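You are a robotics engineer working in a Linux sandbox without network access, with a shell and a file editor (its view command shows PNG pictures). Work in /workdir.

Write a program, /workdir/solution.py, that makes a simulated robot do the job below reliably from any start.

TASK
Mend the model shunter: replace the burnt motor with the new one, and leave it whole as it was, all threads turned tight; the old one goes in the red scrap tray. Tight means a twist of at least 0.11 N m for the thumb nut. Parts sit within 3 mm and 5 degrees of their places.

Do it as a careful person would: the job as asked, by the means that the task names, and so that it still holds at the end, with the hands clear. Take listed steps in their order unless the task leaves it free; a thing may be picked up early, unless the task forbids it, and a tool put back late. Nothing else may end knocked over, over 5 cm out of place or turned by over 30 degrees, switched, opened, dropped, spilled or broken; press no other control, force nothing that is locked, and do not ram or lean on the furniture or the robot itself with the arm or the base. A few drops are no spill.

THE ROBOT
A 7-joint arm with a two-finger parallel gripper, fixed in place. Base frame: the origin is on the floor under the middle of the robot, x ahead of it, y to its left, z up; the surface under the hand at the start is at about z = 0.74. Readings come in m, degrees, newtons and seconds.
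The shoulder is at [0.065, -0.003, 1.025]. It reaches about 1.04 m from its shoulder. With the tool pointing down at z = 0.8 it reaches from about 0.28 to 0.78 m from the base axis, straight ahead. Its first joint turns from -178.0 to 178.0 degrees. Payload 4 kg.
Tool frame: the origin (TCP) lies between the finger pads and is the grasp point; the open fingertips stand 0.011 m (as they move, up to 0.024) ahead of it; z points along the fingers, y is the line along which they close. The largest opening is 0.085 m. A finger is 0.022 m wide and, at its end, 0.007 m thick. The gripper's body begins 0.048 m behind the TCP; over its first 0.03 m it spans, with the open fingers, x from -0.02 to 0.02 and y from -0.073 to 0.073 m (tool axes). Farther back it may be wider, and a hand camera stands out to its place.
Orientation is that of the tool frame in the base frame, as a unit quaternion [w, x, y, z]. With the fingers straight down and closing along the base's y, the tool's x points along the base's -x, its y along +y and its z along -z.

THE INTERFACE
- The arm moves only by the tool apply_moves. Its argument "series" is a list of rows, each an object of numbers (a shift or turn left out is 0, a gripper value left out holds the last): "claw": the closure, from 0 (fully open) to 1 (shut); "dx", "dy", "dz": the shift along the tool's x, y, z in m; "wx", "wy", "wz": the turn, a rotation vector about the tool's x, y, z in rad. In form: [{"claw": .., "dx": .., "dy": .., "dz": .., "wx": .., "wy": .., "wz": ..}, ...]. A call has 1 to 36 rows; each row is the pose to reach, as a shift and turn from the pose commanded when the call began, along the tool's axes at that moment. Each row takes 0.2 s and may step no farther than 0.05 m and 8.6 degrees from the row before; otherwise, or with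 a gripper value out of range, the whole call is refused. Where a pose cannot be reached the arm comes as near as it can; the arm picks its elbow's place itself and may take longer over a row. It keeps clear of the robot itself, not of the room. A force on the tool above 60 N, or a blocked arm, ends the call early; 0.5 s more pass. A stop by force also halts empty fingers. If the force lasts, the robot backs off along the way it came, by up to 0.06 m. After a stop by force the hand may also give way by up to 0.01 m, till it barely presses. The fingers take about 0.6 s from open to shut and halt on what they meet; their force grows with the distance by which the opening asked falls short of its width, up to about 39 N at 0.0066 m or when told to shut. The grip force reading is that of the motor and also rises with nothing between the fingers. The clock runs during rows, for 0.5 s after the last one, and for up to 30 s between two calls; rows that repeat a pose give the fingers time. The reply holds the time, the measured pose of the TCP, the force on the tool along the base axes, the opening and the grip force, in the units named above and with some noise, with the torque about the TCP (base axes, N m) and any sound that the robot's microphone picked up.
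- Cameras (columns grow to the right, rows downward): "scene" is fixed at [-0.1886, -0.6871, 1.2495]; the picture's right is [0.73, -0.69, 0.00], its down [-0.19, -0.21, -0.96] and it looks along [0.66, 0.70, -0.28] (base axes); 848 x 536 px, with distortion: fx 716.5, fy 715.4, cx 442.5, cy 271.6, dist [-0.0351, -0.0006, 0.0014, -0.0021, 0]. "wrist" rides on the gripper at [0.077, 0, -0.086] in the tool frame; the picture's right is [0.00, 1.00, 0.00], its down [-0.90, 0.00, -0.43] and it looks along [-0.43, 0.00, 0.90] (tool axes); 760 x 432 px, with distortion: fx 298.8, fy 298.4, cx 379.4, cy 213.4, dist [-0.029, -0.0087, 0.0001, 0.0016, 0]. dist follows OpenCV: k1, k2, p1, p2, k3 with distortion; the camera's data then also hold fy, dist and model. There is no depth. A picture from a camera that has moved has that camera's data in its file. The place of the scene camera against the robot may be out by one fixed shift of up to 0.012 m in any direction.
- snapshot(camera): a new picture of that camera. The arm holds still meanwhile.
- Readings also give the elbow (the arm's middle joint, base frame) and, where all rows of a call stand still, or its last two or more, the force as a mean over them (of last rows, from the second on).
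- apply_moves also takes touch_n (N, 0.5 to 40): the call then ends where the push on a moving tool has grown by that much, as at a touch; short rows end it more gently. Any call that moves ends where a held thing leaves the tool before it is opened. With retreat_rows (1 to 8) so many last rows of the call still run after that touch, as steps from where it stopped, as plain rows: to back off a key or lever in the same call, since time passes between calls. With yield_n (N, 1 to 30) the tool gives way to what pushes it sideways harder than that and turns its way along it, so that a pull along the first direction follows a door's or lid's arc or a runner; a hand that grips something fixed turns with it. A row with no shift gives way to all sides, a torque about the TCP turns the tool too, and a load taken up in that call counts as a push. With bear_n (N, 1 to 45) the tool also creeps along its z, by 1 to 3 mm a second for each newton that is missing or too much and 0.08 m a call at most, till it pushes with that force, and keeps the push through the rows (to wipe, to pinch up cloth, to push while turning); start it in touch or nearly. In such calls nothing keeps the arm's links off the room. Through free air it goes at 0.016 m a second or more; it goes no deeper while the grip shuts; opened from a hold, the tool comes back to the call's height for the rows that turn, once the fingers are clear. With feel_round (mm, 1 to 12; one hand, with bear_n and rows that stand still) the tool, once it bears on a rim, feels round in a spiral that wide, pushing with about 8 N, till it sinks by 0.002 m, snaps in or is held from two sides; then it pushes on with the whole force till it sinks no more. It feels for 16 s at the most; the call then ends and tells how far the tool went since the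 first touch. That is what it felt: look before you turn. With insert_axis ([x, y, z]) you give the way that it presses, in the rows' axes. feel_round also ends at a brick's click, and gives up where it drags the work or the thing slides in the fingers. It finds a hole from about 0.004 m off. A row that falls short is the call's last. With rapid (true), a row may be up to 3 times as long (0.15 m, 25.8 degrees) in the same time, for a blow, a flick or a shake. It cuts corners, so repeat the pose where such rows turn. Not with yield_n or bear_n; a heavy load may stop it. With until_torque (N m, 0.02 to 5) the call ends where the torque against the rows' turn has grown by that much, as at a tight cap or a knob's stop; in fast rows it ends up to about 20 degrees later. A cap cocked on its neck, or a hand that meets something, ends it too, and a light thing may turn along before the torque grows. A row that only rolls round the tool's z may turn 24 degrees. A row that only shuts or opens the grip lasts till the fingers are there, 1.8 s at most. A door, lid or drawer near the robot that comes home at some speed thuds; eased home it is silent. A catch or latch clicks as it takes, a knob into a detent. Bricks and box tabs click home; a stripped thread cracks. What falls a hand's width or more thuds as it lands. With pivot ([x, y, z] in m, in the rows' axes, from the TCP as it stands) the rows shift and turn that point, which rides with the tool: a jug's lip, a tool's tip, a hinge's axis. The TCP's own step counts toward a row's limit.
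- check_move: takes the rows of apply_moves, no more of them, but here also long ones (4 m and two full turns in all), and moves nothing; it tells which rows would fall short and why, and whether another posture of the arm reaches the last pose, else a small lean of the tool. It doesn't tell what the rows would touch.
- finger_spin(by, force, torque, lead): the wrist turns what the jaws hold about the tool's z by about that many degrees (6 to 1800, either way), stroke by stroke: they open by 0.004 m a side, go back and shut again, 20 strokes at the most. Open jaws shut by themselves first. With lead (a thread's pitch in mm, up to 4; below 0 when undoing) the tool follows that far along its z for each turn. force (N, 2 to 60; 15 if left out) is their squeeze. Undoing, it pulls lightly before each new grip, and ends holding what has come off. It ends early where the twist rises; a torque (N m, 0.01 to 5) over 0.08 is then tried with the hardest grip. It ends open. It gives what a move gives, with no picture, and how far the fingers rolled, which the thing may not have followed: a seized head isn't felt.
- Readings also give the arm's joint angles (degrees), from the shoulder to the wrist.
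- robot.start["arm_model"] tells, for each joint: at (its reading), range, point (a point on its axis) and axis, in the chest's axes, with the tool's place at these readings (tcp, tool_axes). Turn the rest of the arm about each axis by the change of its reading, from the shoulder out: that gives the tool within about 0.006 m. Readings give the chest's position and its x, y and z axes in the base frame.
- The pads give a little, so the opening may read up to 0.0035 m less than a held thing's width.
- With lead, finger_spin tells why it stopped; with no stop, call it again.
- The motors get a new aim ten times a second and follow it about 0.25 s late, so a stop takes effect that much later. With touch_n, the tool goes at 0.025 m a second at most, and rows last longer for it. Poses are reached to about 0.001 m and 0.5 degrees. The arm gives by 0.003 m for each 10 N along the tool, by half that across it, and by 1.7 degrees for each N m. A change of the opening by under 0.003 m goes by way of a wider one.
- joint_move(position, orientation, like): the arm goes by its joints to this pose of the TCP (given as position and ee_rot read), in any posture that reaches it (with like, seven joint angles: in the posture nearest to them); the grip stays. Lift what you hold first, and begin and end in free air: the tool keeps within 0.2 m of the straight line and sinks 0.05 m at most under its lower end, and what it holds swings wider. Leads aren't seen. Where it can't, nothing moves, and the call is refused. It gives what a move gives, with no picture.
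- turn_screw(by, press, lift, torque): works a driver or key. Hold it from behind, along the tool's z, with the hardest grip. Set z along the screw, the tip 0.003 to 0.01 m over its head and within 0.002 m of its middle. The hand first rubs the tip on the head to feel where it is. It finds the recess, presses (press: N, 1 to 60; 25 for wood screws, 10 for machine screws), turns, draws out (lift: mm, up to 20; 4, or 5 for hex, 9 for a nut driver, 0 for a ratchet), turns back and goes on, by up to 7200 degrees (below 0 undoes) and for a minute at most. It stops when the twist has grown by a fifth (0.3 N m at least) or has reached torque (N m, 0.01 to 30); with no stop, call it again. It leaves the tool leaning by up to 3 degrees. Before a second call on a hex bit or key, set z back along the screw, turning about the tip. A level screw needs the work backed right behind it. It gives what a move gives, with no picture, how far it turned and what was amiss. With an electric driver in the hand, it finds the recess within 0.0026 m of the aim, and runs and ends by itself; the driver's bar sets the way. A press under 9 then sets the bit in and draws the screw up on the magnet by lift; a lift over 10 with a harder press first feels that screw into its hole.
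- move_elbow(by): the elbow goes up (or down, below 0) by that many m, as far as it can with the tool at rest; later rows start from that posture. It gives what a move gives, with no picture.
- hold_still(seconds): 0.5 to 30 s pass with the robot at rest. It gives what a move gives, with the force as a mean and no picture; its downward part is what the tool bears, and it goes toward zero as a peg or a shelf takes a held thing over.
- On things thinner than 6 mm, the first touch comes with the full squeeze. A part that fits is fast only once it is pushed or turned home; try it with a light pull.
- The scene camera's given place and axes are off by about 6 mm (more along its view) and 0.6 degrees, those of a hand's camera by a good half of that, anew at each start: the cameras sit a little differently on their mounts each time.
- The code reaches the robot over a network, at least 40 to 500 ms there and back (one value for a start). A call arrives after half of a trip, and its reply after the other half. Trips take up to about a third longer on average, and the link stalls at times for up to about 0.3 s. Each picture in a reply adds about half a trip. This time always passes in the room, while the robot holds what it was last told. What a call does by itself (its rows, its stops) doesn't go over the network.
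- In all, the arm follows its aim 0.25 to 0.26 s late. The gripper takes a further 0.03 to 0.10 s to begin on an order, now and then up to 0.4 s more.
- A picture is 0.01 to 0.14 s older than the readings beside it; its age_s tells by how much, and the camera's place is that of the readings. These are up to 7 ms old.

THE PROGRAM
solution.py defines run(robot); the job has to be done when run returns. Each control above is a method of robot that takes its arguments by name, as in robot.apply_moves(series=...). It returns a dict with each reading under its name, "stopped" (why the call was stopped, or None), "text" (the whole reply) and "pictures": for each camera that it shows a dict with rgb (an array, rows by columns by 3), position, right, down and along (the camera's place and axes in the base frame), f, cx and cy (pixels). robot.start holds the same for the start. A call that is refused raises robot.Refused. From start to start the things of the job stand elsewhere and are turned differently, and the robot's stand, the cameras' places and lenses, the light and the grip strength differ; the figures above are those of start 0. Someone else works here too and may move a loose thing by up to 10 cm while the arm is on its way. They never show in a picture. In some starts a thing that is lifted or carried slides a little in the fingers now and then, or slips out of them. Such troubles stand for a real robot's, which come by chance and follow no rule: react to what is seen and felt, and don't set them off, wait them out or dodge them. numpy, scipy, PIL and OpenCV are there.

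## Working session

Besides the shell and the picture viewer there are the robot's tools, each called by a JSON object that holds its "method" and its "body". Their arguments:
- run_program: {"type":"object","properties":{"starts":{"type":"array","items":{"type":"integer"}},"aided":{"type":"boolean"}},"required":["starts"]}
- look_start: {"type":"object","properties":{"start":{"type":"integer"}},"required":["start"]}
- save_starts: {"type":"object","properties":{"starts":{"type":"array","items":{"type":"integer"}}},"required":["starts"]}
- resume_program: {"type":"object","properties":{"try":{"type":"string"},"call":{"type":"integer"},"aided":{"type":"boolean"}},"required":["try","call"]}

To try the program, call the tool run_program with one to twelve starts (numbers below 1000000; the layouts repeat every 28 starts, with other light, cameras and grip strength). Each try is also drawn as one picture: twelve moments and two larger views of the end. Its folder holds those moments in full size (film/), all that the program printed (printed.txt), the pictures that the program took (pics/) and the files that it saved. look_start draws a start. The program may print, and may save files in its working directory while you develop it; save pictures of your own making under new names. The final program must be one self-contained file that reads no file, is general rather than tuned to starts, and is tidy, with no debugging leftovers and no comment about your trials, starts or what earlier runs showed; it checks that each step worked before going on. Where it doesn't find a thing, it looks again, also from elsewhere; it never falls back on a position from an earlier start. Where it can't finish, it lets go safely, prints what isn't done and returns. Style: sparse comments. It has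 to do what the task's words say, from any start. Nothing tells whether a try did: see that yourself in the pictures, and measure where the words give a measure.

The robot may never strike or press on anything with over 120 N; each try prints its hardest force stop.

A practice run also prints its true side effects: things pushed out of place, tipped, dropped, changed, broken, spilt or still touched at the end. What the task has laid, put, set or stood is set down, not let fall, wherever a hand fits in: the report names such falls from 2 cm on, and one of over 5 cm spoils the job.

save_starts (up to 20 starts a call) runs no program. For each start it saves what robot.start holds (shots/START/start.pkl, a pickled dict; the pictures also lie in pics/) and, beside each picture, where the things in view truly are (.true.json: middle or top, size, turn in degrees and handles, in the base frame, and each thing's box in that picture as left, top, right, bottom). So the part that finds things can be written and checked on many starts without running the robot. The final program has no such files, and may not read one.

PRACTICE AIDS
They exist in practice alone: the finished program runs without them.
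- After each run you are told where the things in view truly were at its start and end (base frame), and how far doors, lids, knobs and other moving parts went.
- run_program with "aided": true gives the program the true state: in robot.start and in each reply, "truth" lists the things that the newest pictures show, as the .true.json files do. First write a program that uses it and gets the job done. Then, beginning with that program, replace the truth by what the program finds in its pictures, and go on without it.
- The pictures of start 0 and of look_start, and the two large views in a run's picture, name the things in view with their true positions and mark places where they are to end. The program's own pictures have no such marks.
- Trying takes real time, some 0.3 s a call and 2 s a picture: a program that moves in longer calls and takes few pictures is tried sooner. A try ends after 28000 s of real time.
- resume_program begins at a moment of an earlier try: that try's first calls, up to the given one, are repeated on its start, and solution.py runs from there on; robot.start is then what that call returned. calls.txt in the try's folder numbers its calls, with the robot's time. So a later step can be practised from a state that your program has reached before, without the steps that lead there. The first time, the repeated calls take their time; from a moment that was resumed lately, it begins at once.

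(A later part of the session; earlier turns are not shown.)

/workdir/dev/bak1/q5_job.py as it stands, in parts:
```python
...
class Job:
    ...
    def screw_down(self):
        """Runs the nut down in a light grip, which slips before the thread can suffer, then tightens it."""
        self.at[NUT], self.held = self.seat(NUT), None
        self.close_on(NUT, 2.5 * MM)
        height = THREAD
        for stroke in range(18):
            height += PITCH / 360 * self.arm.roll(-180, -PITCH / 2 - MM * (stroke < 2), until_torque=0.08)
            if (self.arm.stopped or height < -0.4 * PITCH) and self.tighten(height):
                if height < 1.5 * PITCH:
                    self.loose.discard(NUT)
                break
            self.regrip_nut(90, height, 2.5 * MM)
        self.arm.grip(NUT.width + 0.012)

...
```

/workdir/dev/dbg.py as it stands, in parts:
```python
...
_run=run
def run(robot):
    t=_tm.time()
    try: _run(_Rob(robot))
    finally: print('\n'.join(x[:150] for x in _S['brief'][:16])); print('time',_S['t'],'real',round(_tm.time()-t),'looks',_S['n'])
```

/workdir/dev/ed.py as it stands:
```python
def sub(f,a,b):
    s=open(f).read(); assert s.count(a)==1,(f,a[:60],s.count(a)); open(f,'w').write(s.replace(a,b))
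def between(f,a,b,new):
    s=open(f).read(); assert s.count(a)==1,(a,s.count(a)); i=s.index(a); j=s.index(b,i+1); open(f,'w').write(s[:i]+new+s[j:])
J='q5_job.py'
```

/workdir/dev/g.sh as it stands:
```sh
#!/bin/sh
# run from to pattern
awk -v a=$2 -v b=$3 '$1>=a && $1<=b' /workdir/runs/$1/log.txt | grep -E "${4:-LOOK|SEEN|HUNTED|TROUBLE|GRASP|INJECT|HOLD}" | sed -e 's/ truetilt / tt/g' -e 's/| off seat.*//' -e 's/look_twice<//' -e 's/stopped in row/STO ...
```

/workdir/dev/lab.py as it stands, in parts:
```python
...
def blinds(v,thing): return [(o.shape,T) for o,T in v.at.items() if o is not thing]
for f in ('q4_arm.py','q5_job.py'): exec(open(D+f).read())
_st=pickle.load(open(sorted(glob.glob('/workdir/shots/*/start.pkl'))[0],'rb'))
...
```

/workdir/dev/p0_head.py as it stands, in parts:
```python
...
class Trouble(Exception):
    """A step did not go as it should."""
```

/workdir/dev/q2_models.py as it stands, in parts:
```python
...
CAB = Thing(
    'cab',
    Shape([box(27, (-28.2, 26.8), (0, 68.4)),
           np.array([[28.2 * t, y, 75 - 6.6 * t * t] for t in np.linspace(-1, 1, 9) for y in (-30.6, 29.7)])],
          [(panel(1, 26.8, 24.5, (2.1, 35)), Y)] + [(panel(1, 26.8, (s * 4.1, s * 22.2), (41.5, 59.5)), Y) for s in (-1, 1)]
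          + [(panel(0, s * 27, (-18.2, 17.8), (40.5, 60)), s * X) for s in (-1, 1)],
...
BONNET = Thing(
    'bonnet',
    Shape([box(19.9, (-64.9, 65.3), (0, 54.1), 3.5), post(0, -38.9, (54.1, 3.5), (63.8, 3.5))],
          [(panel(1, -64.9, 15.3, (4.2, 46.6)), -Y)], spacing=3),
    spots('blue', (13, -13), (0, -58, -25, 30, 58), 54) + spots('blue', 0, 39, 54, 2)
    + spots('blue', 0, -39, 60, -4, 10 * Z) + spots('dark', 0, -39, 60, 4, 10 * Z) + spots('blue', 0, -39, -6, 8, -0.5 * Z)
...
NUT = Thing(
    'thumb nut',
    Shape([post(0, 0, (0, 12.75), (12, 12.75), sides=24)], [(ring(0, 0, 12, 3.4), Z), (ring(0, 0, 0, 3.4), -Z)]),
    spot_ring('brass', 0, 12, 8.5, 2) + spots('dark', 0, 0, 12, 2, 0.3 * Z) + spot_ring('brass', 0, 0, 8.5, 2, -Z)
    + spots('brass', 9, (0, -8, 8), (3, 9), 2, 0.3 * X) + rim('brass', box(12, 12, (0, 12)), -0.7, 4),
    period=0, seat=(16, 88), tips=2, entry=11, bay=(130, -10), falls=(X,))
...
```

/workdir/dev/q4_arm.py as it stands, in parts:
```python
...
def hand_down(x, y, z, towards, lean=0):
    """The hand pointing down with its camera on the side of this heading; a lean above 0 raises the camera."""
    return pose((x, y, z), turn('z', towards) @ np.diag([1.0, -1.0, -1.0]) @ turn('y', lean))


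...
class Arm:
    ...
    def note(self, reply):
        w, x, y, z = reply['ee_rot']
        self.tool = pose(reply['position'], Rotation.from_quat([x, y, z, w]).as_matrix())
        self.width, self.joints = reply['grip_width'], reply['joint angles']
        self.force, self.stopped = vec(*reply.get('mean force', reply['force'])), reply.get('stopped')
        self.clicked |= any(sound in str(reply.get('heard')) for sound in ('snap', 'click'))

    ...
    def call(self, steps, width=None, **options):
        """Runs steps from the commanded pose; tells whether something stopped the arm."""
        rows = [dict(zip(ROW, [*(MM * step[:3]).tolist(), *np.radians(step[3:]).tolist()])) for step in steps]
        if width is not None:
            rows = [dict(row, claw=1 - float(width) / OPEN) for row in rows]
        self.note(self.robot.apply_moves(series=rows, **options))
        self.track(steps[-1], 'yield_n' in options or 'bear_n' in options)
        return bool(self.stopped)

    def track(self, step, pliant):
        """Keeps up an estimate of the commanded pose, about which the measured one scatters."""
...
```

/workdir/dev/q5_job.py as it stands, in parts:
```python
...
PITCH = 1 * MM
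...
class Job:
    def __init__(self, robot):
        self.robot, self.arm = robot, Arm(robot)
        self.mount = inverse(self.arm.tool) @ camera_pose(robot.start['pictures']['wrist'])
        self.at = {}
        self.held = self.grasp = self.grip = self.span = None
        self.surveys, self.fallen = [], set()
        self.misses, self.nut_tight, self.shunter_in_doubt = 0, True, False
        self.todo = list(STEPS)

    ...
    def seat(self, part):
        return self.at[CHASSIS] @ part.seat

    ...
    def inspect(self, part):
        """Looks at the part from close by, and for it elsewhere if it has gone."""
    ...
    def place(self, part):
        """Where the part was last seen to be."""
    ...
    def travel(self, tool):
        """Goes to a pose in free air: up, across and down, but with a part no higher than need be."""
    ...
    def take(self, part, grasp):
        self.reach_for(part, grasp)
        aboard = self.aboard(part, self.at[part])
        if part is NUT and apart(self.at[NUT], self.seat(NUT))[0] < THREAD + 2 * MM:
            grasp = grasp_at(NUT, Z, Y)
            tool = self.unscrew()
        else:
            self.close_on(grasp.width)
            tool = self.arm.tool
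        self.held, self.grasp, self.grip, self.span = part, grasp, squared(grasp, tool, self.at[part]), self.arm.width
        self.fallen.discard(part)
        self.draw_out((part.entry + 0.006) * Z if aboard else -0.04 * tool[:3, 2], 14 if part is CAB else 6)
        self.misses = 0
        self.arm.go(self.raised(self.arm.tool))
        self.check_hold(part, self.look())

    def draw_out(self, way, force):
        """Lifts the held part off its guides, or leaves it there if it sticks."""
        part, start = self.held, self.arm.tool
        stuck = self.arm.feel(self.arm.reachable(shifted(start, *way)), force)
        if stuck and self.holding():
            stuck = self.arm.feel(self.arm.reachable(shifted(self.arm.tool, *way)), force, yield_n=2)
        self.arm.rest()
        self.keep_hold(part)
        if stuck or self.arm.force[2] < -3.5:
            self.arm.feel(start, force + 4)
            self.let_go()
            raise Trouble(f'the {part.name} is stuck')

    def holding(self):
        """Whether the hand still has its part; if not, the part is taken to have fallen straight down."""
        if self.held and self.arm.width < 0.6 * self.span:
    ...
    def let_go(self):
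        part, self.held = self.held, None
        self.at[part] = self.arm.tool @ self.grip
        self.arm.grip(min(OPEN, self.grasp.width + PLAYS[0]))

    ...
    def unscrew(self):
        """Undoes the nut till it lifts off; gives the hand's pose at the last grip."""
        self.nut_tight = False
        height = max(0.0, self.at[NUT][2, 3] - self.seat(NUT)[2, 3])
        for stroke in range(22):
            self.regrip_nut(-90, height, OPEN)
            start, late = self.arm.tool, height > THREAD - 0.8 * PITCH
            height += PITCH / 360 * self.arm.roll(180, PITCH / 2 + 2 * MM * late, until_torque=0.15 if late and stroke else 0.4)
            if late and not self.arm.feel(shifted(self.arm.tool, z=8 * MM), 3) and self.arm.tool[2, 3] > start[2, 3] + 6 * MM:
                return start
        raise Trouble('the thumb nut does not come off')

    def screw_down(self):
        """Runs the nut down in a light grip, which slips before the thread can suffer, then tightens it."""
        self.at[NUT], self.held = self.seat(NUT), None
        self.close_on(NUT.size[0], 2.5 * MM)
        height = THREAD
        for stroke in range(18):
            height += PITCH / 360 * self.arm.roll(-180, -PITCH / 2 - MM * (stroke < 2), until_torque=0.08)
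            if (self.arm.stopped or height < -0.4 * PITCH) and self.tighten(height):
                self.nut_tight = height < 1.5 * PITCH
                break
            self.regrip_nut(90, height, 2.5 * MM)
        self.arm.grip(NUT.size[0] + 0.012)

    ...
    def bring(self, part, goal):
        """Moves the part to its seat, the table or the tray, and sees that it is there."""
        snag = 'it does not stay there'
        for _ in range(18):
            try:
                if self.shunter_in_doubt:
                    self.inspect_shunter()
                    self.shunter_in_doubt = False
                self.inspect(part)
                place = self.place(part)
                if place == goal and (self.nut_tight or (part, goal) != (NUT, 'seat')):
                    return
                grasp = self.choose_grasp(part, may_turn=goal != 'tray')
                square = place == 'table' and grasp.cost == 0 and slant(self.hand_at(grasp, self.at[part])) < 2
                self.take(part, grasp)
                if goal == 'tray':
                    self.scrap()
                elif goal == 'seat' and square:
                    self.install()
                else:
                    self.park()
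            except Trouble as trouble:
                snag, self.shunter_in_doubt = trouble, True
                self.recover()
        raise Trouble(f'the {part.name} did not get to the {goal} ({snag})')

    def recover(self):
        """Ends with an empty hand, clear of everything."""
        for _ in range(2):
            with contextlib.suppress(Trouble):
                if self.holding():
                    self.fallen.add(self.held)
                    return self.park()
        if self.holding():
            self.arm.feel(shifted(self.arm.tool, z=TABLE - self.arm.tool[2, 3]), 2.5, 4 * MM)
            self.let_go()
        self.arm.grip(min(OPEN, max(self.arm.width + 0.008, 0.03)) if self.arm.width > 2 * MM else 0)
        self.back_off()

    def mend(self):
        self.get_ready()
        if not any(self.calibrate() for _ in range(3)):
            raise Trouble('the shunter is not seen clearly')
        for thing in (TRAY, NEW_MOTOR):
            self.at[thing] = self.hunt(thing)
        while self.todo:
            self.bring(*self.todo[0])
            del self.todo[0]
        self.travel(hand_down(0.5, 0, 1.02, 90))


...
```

{"method": "run_program", "body": {"starts": [56,57,58,59,60,61,62,63,64,65,66,67], "aided": true}}

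```text
start 56: the program ran to its end; ended at 1458 s after 821 calls; force stops 0; side effects: none; picture: runs/025_start56/film.png
truly, at the start (base frame, m): new motor middle [0.631, -0.102, 0.756], turned 124.0 degrees; long bonnet middle [0.655, 0.101, 0.824], turned -90.0 degrees; shunter cab middle [0.655, 0.191, 0.829], turned -90.0 degrees; red scrap tray top [0.695, 0.392, 0.744], turned -76.0 degrees; shunter chassis middle [0.655, 0.13, 0.798], turned -90.0 degrees; service cradle middle [0.655, 0.13, 0.762], turned -90.0 degrees; scrap tray middle [0.695, 0.392, 0.752], turned -76.0 degrees
truly, at the end (base frame, m): long bonnet middle [0.656, 0.101, 0.824], turned -90.0 degrees; shunter cab middle [0.656, 0.191, 0.829], turned -90.0 degrees; burnt motor middle [0.689, 0.387, 0.754], turned -148.0 degrees; red scrap tray top [0.695, 0.392, 0.744], turned -76.0 degrees; shunter chassis middle [0.656, 0.13, 0.798], turned -90.0 degrees; service cradle middle [0.655, 0.13, 0.762], turned -90.0 degrees; spares board middle [0.657, -0.174, 0.743], turned -110.0 degrees
The shunter is mended.
200 INJECT bonnet feel<draw_out<take [0.66 0.1  0.84]
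756 INJECT ballast weight feel<draw_out<take [ 0.51 -0.04  0.8 ]
763 TROUBLE in draw_out the ballast weight slipped out
841 INJECT ballast weight glide<travel<park [ 0.5  -0.04  0.79]
849 TROUBLE in park the arm was stopped: the held thing left the tool
965 INJECT ballast weight feel<draw_out<take [ 0.51 -0.04  0.78]
970 TROUBLE in draw_out the ballast weight slipped out
1314 TIGHTEN True -0.06 [0.0, 0.04, 0.02]
time 1458.2 real 1387 looks 130

start 57: the program ran to its end; ended at 1861 s after 942 calls; force stops 0; side effects: none; picture: runs/025_start57/film.png
truly, at the start (base frame, m): new motor middle [0.626, -0.016, 0.75], turned 22.0 degrees; long bonnet middle [0.655, 0.151, 0.824], turned -90.0 degrees; shunter cab middle [0.655, 0.241, 0.829], turned -90.0 degrees; red scrap tray top [0.706, 0.439, 0.744], turned -122.0 degrees
truly, at the end (base frame, m): long bonnet middle [0.655, 0.151, 0.824], turned -90.0 degrees; shunter cab middle [0.655, 0.241, 0.829], turned -90.0 degrees; burnt motor middle [0.708, 0.443, 0.754], turned -145.0 degrees; red scrap tray top [0.706, 0.44, 0.744], turned -122.0 degrees; shunter chassis middle [0.655, 0.18, 0.798], turned -90.0 degrees; service cradle middle [0.655, 0.18, 0.762], turned -90.0 degrees; spares board middle [0.746, -0.088, 0.743], turned -88.0 degrees
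The shunter is mended.
176 INJECT cab glide<go<take [0.66 0.24 0.93]
180 TROUBLE in take the arm was stopped: the held thing left the tool
730 INJECT ballast weight feel<draw_out<take [0.66 0.18 0.87]
736 TROUBLE in draw_out the ballast weight slipped out
796 INJECT ballast weight feel<draw_out<take [0.66 0.18 0.87]
802 TROUBLE in draw_out the ballast weight slipped out
969 INJECT burnt motor glide<travel<scrap [0.65 0.4  0.88]
977 TROUBLE in scrap the arm was stopped: the held thing left the tool
1152 TROUBLE in reach_for the new motor has moved
1642 TIGHTEN True -0.06 [-0.03, 0.02, -0.1]
time 1860.7 real 1872 looks 158

start 58: the program ran to its end; ended at 1307 s after 792 calls; force stops 0; side effects: none; picture: runs/025_start58/film.png
truly, at the start (base frame, m): new motor middle [0.752, -0.065, 0.75], turned -80.0 degrees; long bonnet middle [0.655, 0.001, 0.824], turned -90.0 degrees; shunter cab middle [0.655, 0.091, 0.829], turned -90.0 degrees; red scrap tray top [0.673, 0.318, 0.744], turned -54.0 degrees; shunter chassis middle [0.655, 0.03, 0.798], turned -90.0 degrees; service cradle middle [0.655, 0.03, 0.762], turned -90.0 degrees
truly, at the end (base frame, m): long bonnet middle [0.656, 0.0, 0.824], turned -90.0 degrees; shunter cab middle [0.655, 0.09, 0.829], turned -90.0 degrees; burnt motor middle [0.67, 0.316, 0.754], turned 30.0 degrees; shunter chassis middle [0.655, 0.03, 0.798], turned -90.0 degrees; service cradle middle [0.655, 0.03, 0.762], turned -90.0 degrees; spares board middle [0.685, -0.268, 0.743], turned -107.0 degrees; shunter leaflet middle [0.903, 0.051, 0.873], turned -89.0 degrees
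The shunter is mended.
504 INJECT burnt motor feel<draw_out<take [ 0.66 -0.01  0.84]
508 TROUBLE in draw_out the burnt motor slipped out
544 INJECT burnt motor glide<travel<scrap [0.65 0.02 0.89]
548 TROUBLE in scrap the arm was stopped: the held thing left the tool
597 TROUBLE in take the fingers do not hold the part
666 HUNTED scrap tray [674.6, 319.1, 740.0] h-144.1 t0.0 ERR [1.6, 1.1, 0.0] -0.1 truetilt 0
904 INJECT thumb nut glide<travel<install [0.64 0.04 0.88]
909 TROUBLE in install the arm was stopped: the held thing left the tool
964 INJECT thumb nut glide<travel<install [0.56 0.03 0.84]
967 TROUBLE in install the arm was stopped: the held thing left the tool
1168 TIGHTEN True -0.0 [0.01, 0.04, -0.16]
time 1307.0 real 1294 looks 129

start 59: the program ran to its end; ended at 1693 s after 831 calls; force stops 0; side effects: none; picture: runs/025_start59/film.png
truly, at the start (base frame, m): new motor middle [0.68, -0.102, 0.75], turned -10.0 degrees; long bonnet middle [0.705, 0.051, 0.824], turned -90.0 degrees; shunter cab middle [0.705, 0.141, 0.829], turned -90.0 degrees; red scrap tray top [0.79, 0.397, 0.744], turned -110.0 degrees; shunter chassis middle [0.705, 0.08, 0.798], turned -90.0 degrees; spares board middle [0.737, -0.205, 0.743], turned -72.0 degrees; service cradle middle [0.705, 0.08, 0.762], turned -90.0 degrees
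truly, at the end (base frame, m): long bonnet middle [0.705, 0.051, 0.824], turned -90.0 degrees; shunter cab middle [0.705, 0.14, 0.829], turned -90.0 degrees; shunter chassis middle [0.705, 0.08, 0.798], turned -90.0 degrees; service cradle middle [0.705, 0.08, 0.762], turned -90.0 degrees; spares board middle [0.737, -0.205, 0.743], turned -72.0 degrees
The shunter is mended.
172 INJECT cab glide<travel<park [0.69 0.15 0.93]
177 TROUBLE in park the arm was stopped: the held thing left the tool
336 HUNTED cab [700.3, 150.9, 814.8] h164.3 t97.7 ERR [12.5, -5.5, 24.8] 161.3 truetilt 9
834 INJECT burnt motor feel<draw_out<take [0.71 0.04 0.83]
908 INJECT new motor glide<travel<park [ 0.5  -0.01  0.8 ]
916 TROUBLE in park the arm was stopped: the held thing left the tool
1107 TROUBLE in reach_for the ballast weight has moved
1240 INJECT thumb nut feel<draw_out<take [0.57 0.02 0.79]
1246 TROUBLE in draw_out the thumb nut slipped out
1547 TIGHTEN True -0.08 [0.04, 0.02, -0.12]
time 1693.3 real 1885 looks 142

start 60: the program ran to its end; ended at 1353 s after 714 calls; force stops 0; side effects: none; picture: runs/025_start60/film.png
truly, at the start (base frame, m): new motor middle [0.593, -0.218, 0.75], turned -49.0 degrees; long bonnet middle [0.655, 0.101, 0.824], turned -90.0 degrees; shunter cab middle [0.655, 0.191, 0.829], turned -90.0 degrees; red scrap tray top [0.675, 0.385, 0.744], turned -78.0 degrees
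truly, at the end (base frame, m): long bonnet middle [0.655, 0.101, 0.824], turned -90.0 degrees; shunter cab middle [0.655, 0.19, 0.829], turned -90.0 degrees; burnt motor middle [0.669, 0.381, 0.754], turned -148.0 degrees; red scrap tray top [0.675, 0.385, 0.744], turned -78.0 degrees; shunter chassis middle [0.655, 0.13, 0.798], turned -90.0 degrees; service cradle middle [0.655, 0.13, 0.762], turned -90.0 degrees; spares board middle [0.755, -0.131, 0.743], turned -107.0 degrees
The shunter is mended.
174 INJECT cab glide<go<take [0.65 0.2  0.93]
177 TROUBLE in take the arm was stopped: the held thing left the tool
716 INJECT new motor feel<draw_out<take [ 0.6  -0.22  0.8 ]
722 TROUBLE in draw_out the new motor slipped out
1200 TIGHTEN True -0.05 [-0.01, 0.04, -0.12]
time 1353.2 real 1194 looks 112

start 61: the program ran to its end; ended at 1680 s after 838 calls; force stops 0; side effects: none; picture: runs/025_start61/film.png
truly, at the start (base frame, m): new motor middle [0.601, -0.151, 0.75], turned -14.0 degrees; long bonnet middle [0.655, 0.151, 0.824], turned -90.0 degrees; shunter cab middle [0.655, 0.241, 0.829], turned -90.0 degrees; red scrap tray top [0.698, 0.416, 0.744], turned -90.0 degrees; shunter chassis middle [0.655, 0.18, 0.798], turned -90.0 degrees; service cradle middle [0.655, 0.18, 0.762], turned -90.0 degrees
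truly, at the end (base frame, m): long bonnet middle [0.655, 0.15, 0.824], turned -90.0 degrees; shunter cab middle [0.656, 0.24, 0.829], turned -91.0 degrees; burnt motor middle [0.692, 0.412, 0.754], turned -147.0 degrees; red scrap tray top [0.698, 0.416, 0.744], turned -90.0 degrees; shunter chassis middle [0.655, 0.18, 0.798], turned -90.0 degrees; service cradle middle [0.655, 0.18, 0.762], turned -90.0 degrees; spares board middle [0.721, -0.123, 0.743], turned -68.0 degrees
The shunter is mended.
232 INJECT bonnet glide<travel<park [0.57 0.18 0.85]
238 TROUBLE in park the arm was stopped: the held thing left the tool
402 INJECT bonnet glide<travel<park [ 0.53 -0.24  0.92]
413 TROUBLE in park the arm was stopped: the held thing left the tool
931 INJECT new motor feel<draw_out<take [0.52 0.25 0.81]
938 TROUBLE in draw_out the new motor slipped out
1068 INJECT new motor glide<travel<install [0.56 0.22 0.84]
1075 TROUBLE in install the arm was stopped: the held thing left the tool
1506 TIGHTEN True -0.15 [0.02, -0.03, -0.07]
time 1680.0 real 1613 looks 139

start 62: the program ran to its end; ended at 2455 s after 1177 calls; force stops 0; side effects: none; picture: runs/025_start62/film.png
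truly, at the start (base frame, m): new motor middle [0.734, -0.251, 0.753], turned 87.0 degrees; long bonnet middle [0.705, 0.051, 0.824], turned -90.0 degrees; shunter cab middle [0.705, 0.141, 0.829], turned -90.0 degrees; red scrap tray top [0.707, 0.321, 0.744], turned -100.0 degrees; scrap tray middle [0.707, 0.321, 0.752], turned -100.0 degrees
truly, at the end (base frame, m): long bonnet middle [0.705, 0.05, 0.824], turned -90.0 degrees; shunter cab middle [0.705, 0.14, 0.829], turned -90.0 degrees; burnt motor middle [0.7, 0.319, 0.754], turned -154.0 degrees; red scrap tray top [0.707, 0.321, 0.744], turned -100.0 degrees; shunter chassis middle [0.705, 0.08, 0.798], turned -90.0 degrees; service cradle middle [0.705, 0.08, 0.762], turned -90.0 degrees; spares board middle [0.744, -0.181, 0.743], turned -99.0 degrees
The shunter is mended.
935 TIGHTEN True -0.05 [0.02, 0.02, -0.12]
972 INJECT bonnet feel<draw_out<take [0.51 0.14 0.82]
979 TROUBLE in draw_out the bonnet slipped out
1057 TROUBLE in park the arm was stopped: stopped in row 34: the held thing left the tool; the commanded pose is now the measured one
1162 INJECT bonnet feel<draw_out<take [0.44 0.1  0.81]
1169 TROUBLE in draw_out the bonnet slipped out
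1318 INJECT bonnet glide<travel<park [ 0.57 -0.15  0.92]
1321 TROUBLE in park the arm was stopped: the held thing left the tool
1604 TROUBLE in park the arm was stopped: stopped in row 33: the held thing left the tool; the commanded pose is now the measured one
1848 TROUBLE in park the arm was stopped: stopped in row 14: the held thing left the tool; the commanded pose is now the measured one
1927 INJECT bonnet feel<draw_out<take [ 0.61 -0.2   0.8 ]
1934 TROUBLE in draw_out the bonnet slipped out
2016 TROUBLE in park the arm was stopped: stopped in row 15: the held thing left the tool; the commanded pose is now the measured one
time 2455.2 real 2205 looks 193

start 63: the program ran to its end; ended at 1147 s after 680 calls; force stops 0; side effects: none; picture: runs/025_start63/film.png
truly, at the start (base frame, m): new motor middle [0.693, -0.178, 0.756], turned -68.0 degrees; long bonnet middle [0.705, 0.051, 0.824], turned -90.0 degrees; shunter cab middle [0.705, 0.141, 0.829], turned -90.0 degrees; red scrap tray top [0.734, 0.313, 0.744], turned -101.0 degrees; spares board middle [0.748, -0.208, 0.743], turned -85.0 degrees
truly, at the end (base frame, m): long bonnet middle [0.706, 0.051, 0.824], turned -90.0 degrees; shunter cab middle [0.706, 0.14, 0.829], turned -90.0 degrees; burnt motor middle [0.726, 0.312, 0.754], turned -155.0 degrees; shunter chassis middle [0.706, 0.08, 0.798], turned -90.0 degrees; service cradle middle [0.705, 0.08, 0.762], turned -90.0 degrees; spares board middle [0.748, -0.208, 0.743], turned -85.0 degrees
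The shunter is mended.
441 INJECT circuit board feel<draw_out<take [0.71 0.05 0.85]
446 TROUBLE in draw_out the circuit board slipped out
592 INJECT new motor glide<travel<install [0.7  0.04 0.88]
599 TROUBLE in install the arm was stopped: the held thing left the tool
639 INJECT circuit board feel<draw_out<take [ 0.56 -0.08  0.81]
646 TROUBLE in draw_out the circuit board slipped out
1009 TIGHTEN True -0.06 [-0.03, -0.04, -0.03]
time 1146.8 real 1132 looks 113

start 64: the program ran to its end; ended at 1250 s after 735 calls; force stops 0; side effects: none; picture: runs/025_start64/film.png
truly, at the start (base frame, m): new motor middle [0.65, -0.371, 0.75], turned -46.0 degrees; long bonnet middle [0.705, -0.149, 0.824], turned -90.0 degrees; shunter cab middle [0.705, -0.059, 0.829], turned -90.0 degrees; shunter chassis middle [0.705, -0.12, 0.798], turned -90.0 degrees; service cradle middle [0.705, -0.12, 0.762], turned -90.0 degrees
truly, at the end (base frame, m): long bonnet middle [0.705, -0.149, 0.824], turned -90.0 degrees; shunter cab middle [0.705, -0.059, 0.829], turned -90.0 degrees; burnt motor middle [0.778, 0.186, 0.754], turned -165.0 degrees; red scrap tray top [0.785, 0.185, 0.744], turned -69.0 degrees; shunter chassis middle [0.705, -0.12, 0.798], turned -90.0 degrees; service cradle middle [0.705, -0.12, 0.762], turned -90.0 degrees; scrap tray middle [0.785, 0.185, 0.752], turned -69.0 degrees
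The shunter is mended.
547 INJECT new motor glide<travel<park [ 0.66 -0.38  0.8 ]
551 TROUBLE in park the arm was stopped: the held thing left the tool
652 TROUBLE in reach_for the new motor has moved
1088 TIGHTEN True -0.06 [-0.02, -0.01, -0.09]
1133 INJECT bonnet glide<travel<install [ 0.7  -0.15  0.9 ]
1140 TROUBLE in install the arm was stopped: the held thing left the tool
time 1249.7 real 1214 looks 116

start 65: the program ran to its end; ended at 1618 s after 833 calls; force stops 0; side effects: none; picture: runs/025_start65/film.png
truly, at the start (base frame, m): new motor middle [0.648, -0.144, 0.756], turned 41.0 degrees; long bonnet middle [0.655, 0.051, 0.824], turned -90.0 degrees; shunter cab middle [0.655, 0.141, 0.829], turned -90.0 degrees; red scrap tray top [0.687, 0.376, 0.744], turned -85.0 degrees
truly, at the end (base frame, m): long bonnet middle [0.656, 0.051, 0.824], turned -90.0 degrees; shunter cab middle [0.656, 0.141, 0.829], turned -90.0 degrees; burnt motor middle [0.682, 0.372, 0.754], turned -149.0 degrees; shunter chassis middle [0.655, 0.08, 0.798], turned -90.0 degrees; service cradle middle [0.655, 0.08, 0.762], turned -90.0 degrees; spares board middle [0.688, -0.191, 0.743], turned -90.0 degrees; shunter leaflet middle [0.889, 0.081, 0.873], turned -85.0 degrees
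The shunter is mended.
213 INJECT bonnet glide<travel<park [0.6  0.08 0.89]
219 TROUBLE in park the arm was stopped: the held thing left the tool
683 INJECT ballast weight feel<draw_out<take [0.66 0.08 0.86]
688 TROUBLE in draw_out the ballast weight slipped out
797 INJECT circuit board feel<draw_out<take [0.66 0.06 0.85]
802 TROUBLE in draw_out the circuit board slipped out
979 INJECT new motor glide<travel<install [ 0.66 -0.08  0.84]
987 TROUBLE in install the arm was stopped: the held thing left the tool
1392 TIGHTEN True -0.06 [0.01, 0.02, -0.1]
time 1617.9 real 1649 looks 136

start 66: the program ran to its end; ended at 1729 s after 844 calls; force stops 0; side effects: none; picture: runs/025_start66/film.png
truly, at the start (base frame, m): new motor middle [0.601, -0.292, 0.75], turned -42.0 degrees; long bonnet middle [0.655, 0.001, 0.824], turned -90.0 degrees; shunter cab middle [0.655, 0.091, 0.829], turned -90.0 degrees; red scrap tray top [0.688, 0.282, 0.744], turned -58.0 degrees; shunter chassis middle [0.655, 0.03, 0.798], turned -90.0 degrees; service cradle middle [0.655, 0.03, 0.762], turned -90.0 degrees
truly, at the end (base frame, m): long bonnet middle [0.656, 0.001, 0.824], turned -89.0 degrees; shunter cab middle [0.655, 0.09, 0.829], turned -89.0 degrees; burnt motor middle [0.681, 0.279, 0.754], turned -156.0 degrees; red scrap tray top [0.688, 0.282, 0.744], turned -58.0 degrees; shunter chassis middle [0.655, 0.03, 0.798], turned -90.0 degrees; service cradle middle [0.655, 0.03, 0.762], turned -90.0 degrees; scrap tray middle [0.688, 0.282, 0.752], turned -58.0 degrees; spares board middle [0.72, -0.276, 0.743], turned -83.0 degrees
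The shunter is mended.
702 INJECT new motor feel<draw_out<take [ 0.44 -0.05  0.81]
710 TROUBLE in draw_out the new motor slipped out
826 INJECT new motor feel<draw_out<take [ 0.44 -0.05  0.8 ]
832 TROUBLE in draw_out the new motor slipped out
958 INJECT new motor glide<travel<install [ 0.46 -0.05  0.81]
964 TROUBLE in install the arm was stopped: the held thing left the tool
1413 TIGHTEN True -0.06 [0.02, 0.02, -0.15]
1526 INJECT cab feel<draw_out<take [0.49 0.27 0.84]
1533 TROUBLE in draw_out the cab slipped out
time 1728.4 real 1385 looks 133

start 67: the program ran to its end; ended at 1680 s after 831 calls; force stops 0; side effects: none; picture: runs/025_start67/film.png
truly, at the start (base frame, m): new motor middle [0.729, -0.137, 0.756], turned 91.0 degrees; long bonnet middle [0.655, 0.101, 0.824], turned -90.0 degrees; shunter cab middle [0.655, 0.191, 0.829], turned -90.0 degrees; red scrap tray top [0.7, 0.39, 0.744], turned -77.0 degrees
truly, at the end (base frame, m): long bonnet middle [0.654, 0.102, 0.824], turned -90.0 degrees; shunter cab middle [0.655, 0.191, 0.829], turned -90.0 degrees; burnt motor middle [0.694, 0.385, 0.754], turned -149.0 degrees; shunter chassis middle [0.655, 0.13, 0.798], turned -90.0 degrees; service cradle middle [0.655, 0.13, 0.762], turned -90.0 degrees; spares board middle [0.715, -0.172, 0.743], turned -64.0 degrees
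The shunter is mended.
620 INJECT burnt motor glide<travel<scrap [0.65 0.21 0.89]
627 TROUBLE in scrap the arm was stopped: the held thing left the tool
752 INJECT new motor feel<draw_out<take [ 0.73 -0.13  0.8 ]
758 TROUBLE in draw_out the new motor slipped out
820 INJECT new motor glide<travel<park [ 0.66 -0.09  0.8 ]
827 TROUBLE in park the arm was stopped: the held thing left the tool
1042 INJECT ballast weight feel<draw_out<take [ 0.51 -0.04  0.79]
1049 TROUBLE in draw_out the ballast weight slipped out
1436 TIGHTEN True -0.15 [0.06, 0.01, -0.03]
1549 TROUBLE in reach_for the cab has moved
time 1680.1 real 1401 looks 135
```

```bash
cd /workdir/dev; grep "SEEN.*burnt" ../runs/025_start59/log.txt | tail -1 | cut -c1-120;  ./g.sh 025_start62 979 2460 "SEEN|TROUBLE|INJ|close_on|HOLD|left the tool" 215 | sed -e 's/ F \[.*\] w/ w/' -e 's/<take//' -e 's/<bring//' -e 's/| chassis.*//' -e 's/ERR.*tt/tt/' | grep -v "TROUBLE in park" | uniq -f2 | cut -c1-130 | head -44
```

```text
 871.6 #400 SEEN tray burnt motor [774.5, 392.3, 744.2] h-61.8 t0.0 ERR [-0.4, 0.6, 0.2] 0.2 truetilt 0 | chassis [704.9
 979.1 #575 ** TROUBLE in draw_out the bonnet slipped out
1010.7 #595 SEEN table bonnet [510.4, 139.2, 740.0] h0.5 t0.0 tt0 
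1040.1 #602 grip<close_on [510.5, 138.8, 782.7] h-89.8 t0.2 w40.2 g27.9 j3=1 j7=-106 
1047.7 #607 HOLD True [-0.44  0.16 42.49] [   0.25   -0.   -180.  ] bonnet [510.9, 138.0, 790.7] h0.2 t0.0 tt0
1056.8 #608 glide<travel<park [510.5, 139.6, 832.9] h77.7 t0.3 w0.0 g20.0 j3=-44 j7=29 STOP 34: the held thing left the tool; the 
1123.1 #636 SEEN astray bonnet [506.5, 149.8, 759.9] h124.3 t90.0 tt90 
1161.9 #645 grip<close_on [451.3, 112.3, 771.2] h-117.6 t28.0 w54.8 g27.8 j3=-37 j7=-84 
1161.9 #646 ** INJECT bonnet feel<draw_out [0.44 0.1  0.81]
1167.5 #647 feel<draw_out [443.8, 99.1, 805.7] h-117.2 t28.2 w0.0 g17.8 j3=-37 j7=-84 the held thing left the tool
1168.6 #648 ** TROUBLE in draw_out the bonnet slipped out
1170.6 #650 feel<back_off<recover [441.4, 94.7, 809.7] h-117.4 t28.1 w0.0 g20.5 j3=-37 j7=-83 STOP 4: the held thing left the tool
1264.7 #689 SEEN astray bonnet [513.4, 114.9, 759.9] h-87.7 t90.0 tt90 
1299.9 #697 grip<close_on [454.2, 83.8, 771.5] h-124.1 t28.0 w54.8 g27.4 j3=-41 j7=-63 
1307.7 #702 HOLD True [-46.11 -29.5   37.14] [ 87.96  23.74 -21.05] bonnet [500.8, 99.8, 811.8] h-164.1 t89.5 tt90
1318.3 #704 ** INJECT bonnet glide<travel<park [ 0.57 -0.15  0.92]
1320.9 #705 glide<travel<park [575.1, -151.8, 916.3] h-21.3 t58.6 w0.0 g21.0 j3=86 j7=-80 the held thing left the tool
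1402.2 #738 SEEN astray bonnet [527.6, -47.4, 759.9] h117.1 t90.0 tt90 
1430.6 #746 grip<close_on [479.3, 0.1, 771.4] h108.4 t28.2 w54.6 g27.6 j3=11 j7=48 
1438.2 #751 HOLD True [-46.16  29.09  36.43] [-88.36  23.4   21.86] bonnet [519.3, -27.6, 811.9] h-89.8 t90.3 tt90
1489.1 #770 SEEN astray bonnet [582.9, -188.4, 804.9] h164.7 t90.0 tt90 
1522.8 #777 grip<close_on [598.8, -130.5, 865.6] h74.7 t27.8 w39.9 g28.0 j3=9 j7=66 
1530.5 #782 HOLD True [-25.06   0.32  81.1 ] [  93.02   -0.   -154.1 ] bonnet [588.5, -169.9, 856.7] h164.6 t90.0 tt90
1574.4 #798 SEEN table bonnet [604.2, -277.4, 740.0] h63.0 t0.0 tt0 
1588.2 #806 grip<close_on [604.2, -277.0, 782.7] h-26.6 t0.2 w40.0 g27.6 j3=1 j7=1 
1595.8 #811 HOLD True [ 0.33  0.46 42.75] [  -0.35    0.   -180.  ] bonnet [603.9, -277.4, 791.0] h63.4 t0.1 tt0
1604.5 #812 glide<travel<park [512.9, 122.6, 833.7] h85.4 t0.4 w0.0 g22.1 j3=-28 j7=50 STOP 33: the held thing left the tool; the 
1664.1 #840 SEEN astray bonnet [513.1, 70.6, 759.9] h141.4 t90.0 tt90 
1696.7 #848 grip<close_on [461.7, 28.1, 771.2] h-111.7 t28.0 w54.6 g27.3 j3=-25 j7=-58 
1704.3 #853 HOLD True [-45.58 -30.33  36.12] [ 87.27  23.47 -21.86] bonnet [504.9, 52.3, 811.8] h-144.6 t89.3 tt90
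1737.2 #869 SEEN astray bonnet [598.4, -133.1, 804.9] h-18.3 t90.0 tt90 
1779.6 #876 grip<close_on [579.5, -190.2, 865.3] h-108.5 t28.0 w39.9 g27.9 j3=6 j7=-57 
1787.2 #881 HOLD True [-25.13  -0.12  81.12] [  92.77   -0.   -154.25] bonnet [592.5, -151.3, 856.9] h-18.3 t90.0 tt90
1822.0 #897 SEEN table bonnet [603.7, -277.6, 740.0] h63.3 t0.0 tt0 
1835.4 #904 grip<close_on [604.0, -277.4, 782.9] h-26.2 t0.1 w39.8 g28.0 j3=1 j7=1 
1843.1 #909 HOLD True [-0.3   0.47 43.02] [  -0.18    0.   -180.  ] bonnet [603.3, -277.7, 790.9] h63.8 t0.0 tt0
1847.8 #910 glide<travel<park [583.8, -184.2, 833.0] h-0.5 t0.1 w0.0 g22.3 j3=-5 j7=16 STOP 14: the held thing left the tool; the 
1901.9 #938 SEEN astray bonnet [601.3, -224.6, 759.9] h78.8 t90.0 tt90 
1927.2 #946 grip<close_on [610.6, -194.8, 768.4] h-16.4 t0.0 w55.0 g26.9 j3=5 j7=7 
1927.2 #947 ** INJECT bonnet feel<draw_out [ 0.61 -0.2   0.8 ]
1933.0 #948 feel<draw_out [610.1, -194.9, 804.2] h-16.4 t0.0 w0.0 g22.3 j3=6 j7=7 the held thing left the tool
1934.1 #949 ** TROUBLE in draw_out the bonnet slipped out
1978.4 #971 SEEN astray bonnet [592.9, -238.2, 759.9] h116.0 t90.0 tt90 
2003.4 #979 grip<close_on [637.1, -217.5, 768.4] h-16.3 t0.3 w63.3 g27.6 j3=3 j7=7 
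2011.2 #984 HOLD True [-35.62  32.16   5.  ] [   1.4  -128.29 -126.08] bonnet [593.4, -238.0, 813.7] h-138.4 t90.8 tt90
```

```bash
cd /workdir/dev; mkdir -p bak4; cp p0_head.py q*.py dbg.py inj.py bak4/; cat > e.py <<'E'
exec(open('ed.py').read())
sub(J,"""        self.surveys, self.fallen = [], set()
        self.misses, self.nut_tight, self.shunter_in_doubt = 0, True, False
""","""        self.surveys, self.fallen, self.unfastened = [], set(), set()
        self.misses, self.shunter_in_doubt = 0, False
""")
sub(J,"""        aboard = self.aboard(part, self.at[part])
        if part is NUT and apart""","""        self.unfastened |= {part} & {NUT, CAB}
        aboard = self.aboard(part, self.at[part])
        if part is NUT and apart""")
sub(J,"        self.nut_tight = False\n","")
sub(J,"""                else:
                    self.let_go()
                self.at[part] = self.seat(part)
""","""                else:
                    self.let_go()
                    self.unfastened.discard(part)
                self.at[part] = self.seat(part)
""")
sub(J,"""                self.nut_tight = height < 1.5 * PITCH
""","""                if height < 1.5 * PITCH:
                    self.unfastened.discard(NUT)
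""")
sub(J,"if place == goal and (self.nut_tight or (part, goal) != (NUT, 'seat')):","if place == goal and not (goal == 'seat' and part in self.unfastened):")
between(J,"        while self.todo:\n","\n\ndef run(","""        for _ in range(2):
            while self.todo:
                self.bring(*self.todo[0])
                del self.todo[0]
            self.inspect(BONNET)
            if self.place(BONNET) == 'seat':
                return self.travel(hand_down(0.5, 0, 1.02, 90))
            self.todo = [(CAB, 'table'), (BONNET, 'seat'), (CAB, 'seat')]
        raise Trouble('the bonnet does not stay on its seat')
""")
s=open(J).read(); i=s.index("def run(robot):")
open(J,'w').write(s[:i]+'''def run(robot):
    job = Job(robot)
    try:
        job.mend()
    except Exception as trouble:
        with contextlib.suppress(Exception):
            job.recover()
        undone = ', '.join(f'{part.name} to the {goal}' for part, goal in job.todo)
        print(f'Stopped: {trouble}. Not done: {undone or "the last check"}.')
    else:
        print('The shunter is mended and the burnt motor lies in the scrap tray.')
''')
A='q4_arm.py'
sub(A,"""        self.note(self.robot.apply_moves(series=rows, **options))
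""","""        try:
            self.note(self.robot.apply_moves(series=rows, **options))
        except self.robot.Refused as refusal:
            raise Trouble(f'a move was refused: {refusal}') from refusal
""")
E
python3 e.py; grep -c '"""' p0_head.py q*.py; grep -n '^ *"""' q1_geom.py q2_models.py q3_view.py q4_arm.py | cut -c1-110 | head -5; python3 -m pyflakes --version; cat p0_head.py q*.py | awk 'length>130' | wc -l; head -c 700 ../runs/025_start63/calls.txt
```

```text
p0_head.py:2
q1_geom.py:13
q2_models.py:6
q3_view.py:11
q4_arm.py:8
q5_job.py:43
q1_geom.py:46:    """T shifted by step[:3] (mm) and turned by step[3:] (degrees) about a point, all in its own
q1_geom.py:52:    """The step by which nudged() takes A to B."""
q1_geom.py:58:    """The distance (m) and the angle (degrees) between two poses."""
q1_geom.py:71:    """The pose's own axis that points most nearly up."""
q1_geom.py:76:    """T turned the shortest way about one of its points, so that an axis of its own points this
7
1 1.4 s apply_moves
2 13.2 s joint_move
3 14.6 s joint_move
4 16.1 s joint_move
5 17.8 s joint_move
6 21.2 s apply_moves
7 22.3 s hold_still
8 22.4 s snapshot
9 24.5 s apply_moves
10 25.6 s hold_still
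11 25.7 s snapshot
12 34.8 s apply_moves
13 35.9 s hold_still
14 36.0 s snapshot
15 38.1 s apply_moves
16 39.2 s hold_still
17 39.3 s snapshot
18 42.8 s apply_moves
19 43.9 s hold_still
20 43.9 s snapshot
21 51.9 s apply_moves
22 52.6 s apply_moves
23 53.7 s hold_still
24 53.8 s snapshot
25 59.5 s apply_moves
26 60.6 s hold_still
27 60.7 s snapshot
28 61.6 s apply_moves
29 63.2 s apply_moves
30 64.2 s joint_move
31 65.8 s apply_moves
32 66.8 s hold_still
33 66.9 s snapshot
34 72.9 s apply_moves
python3.13: No module named pyflakes
```

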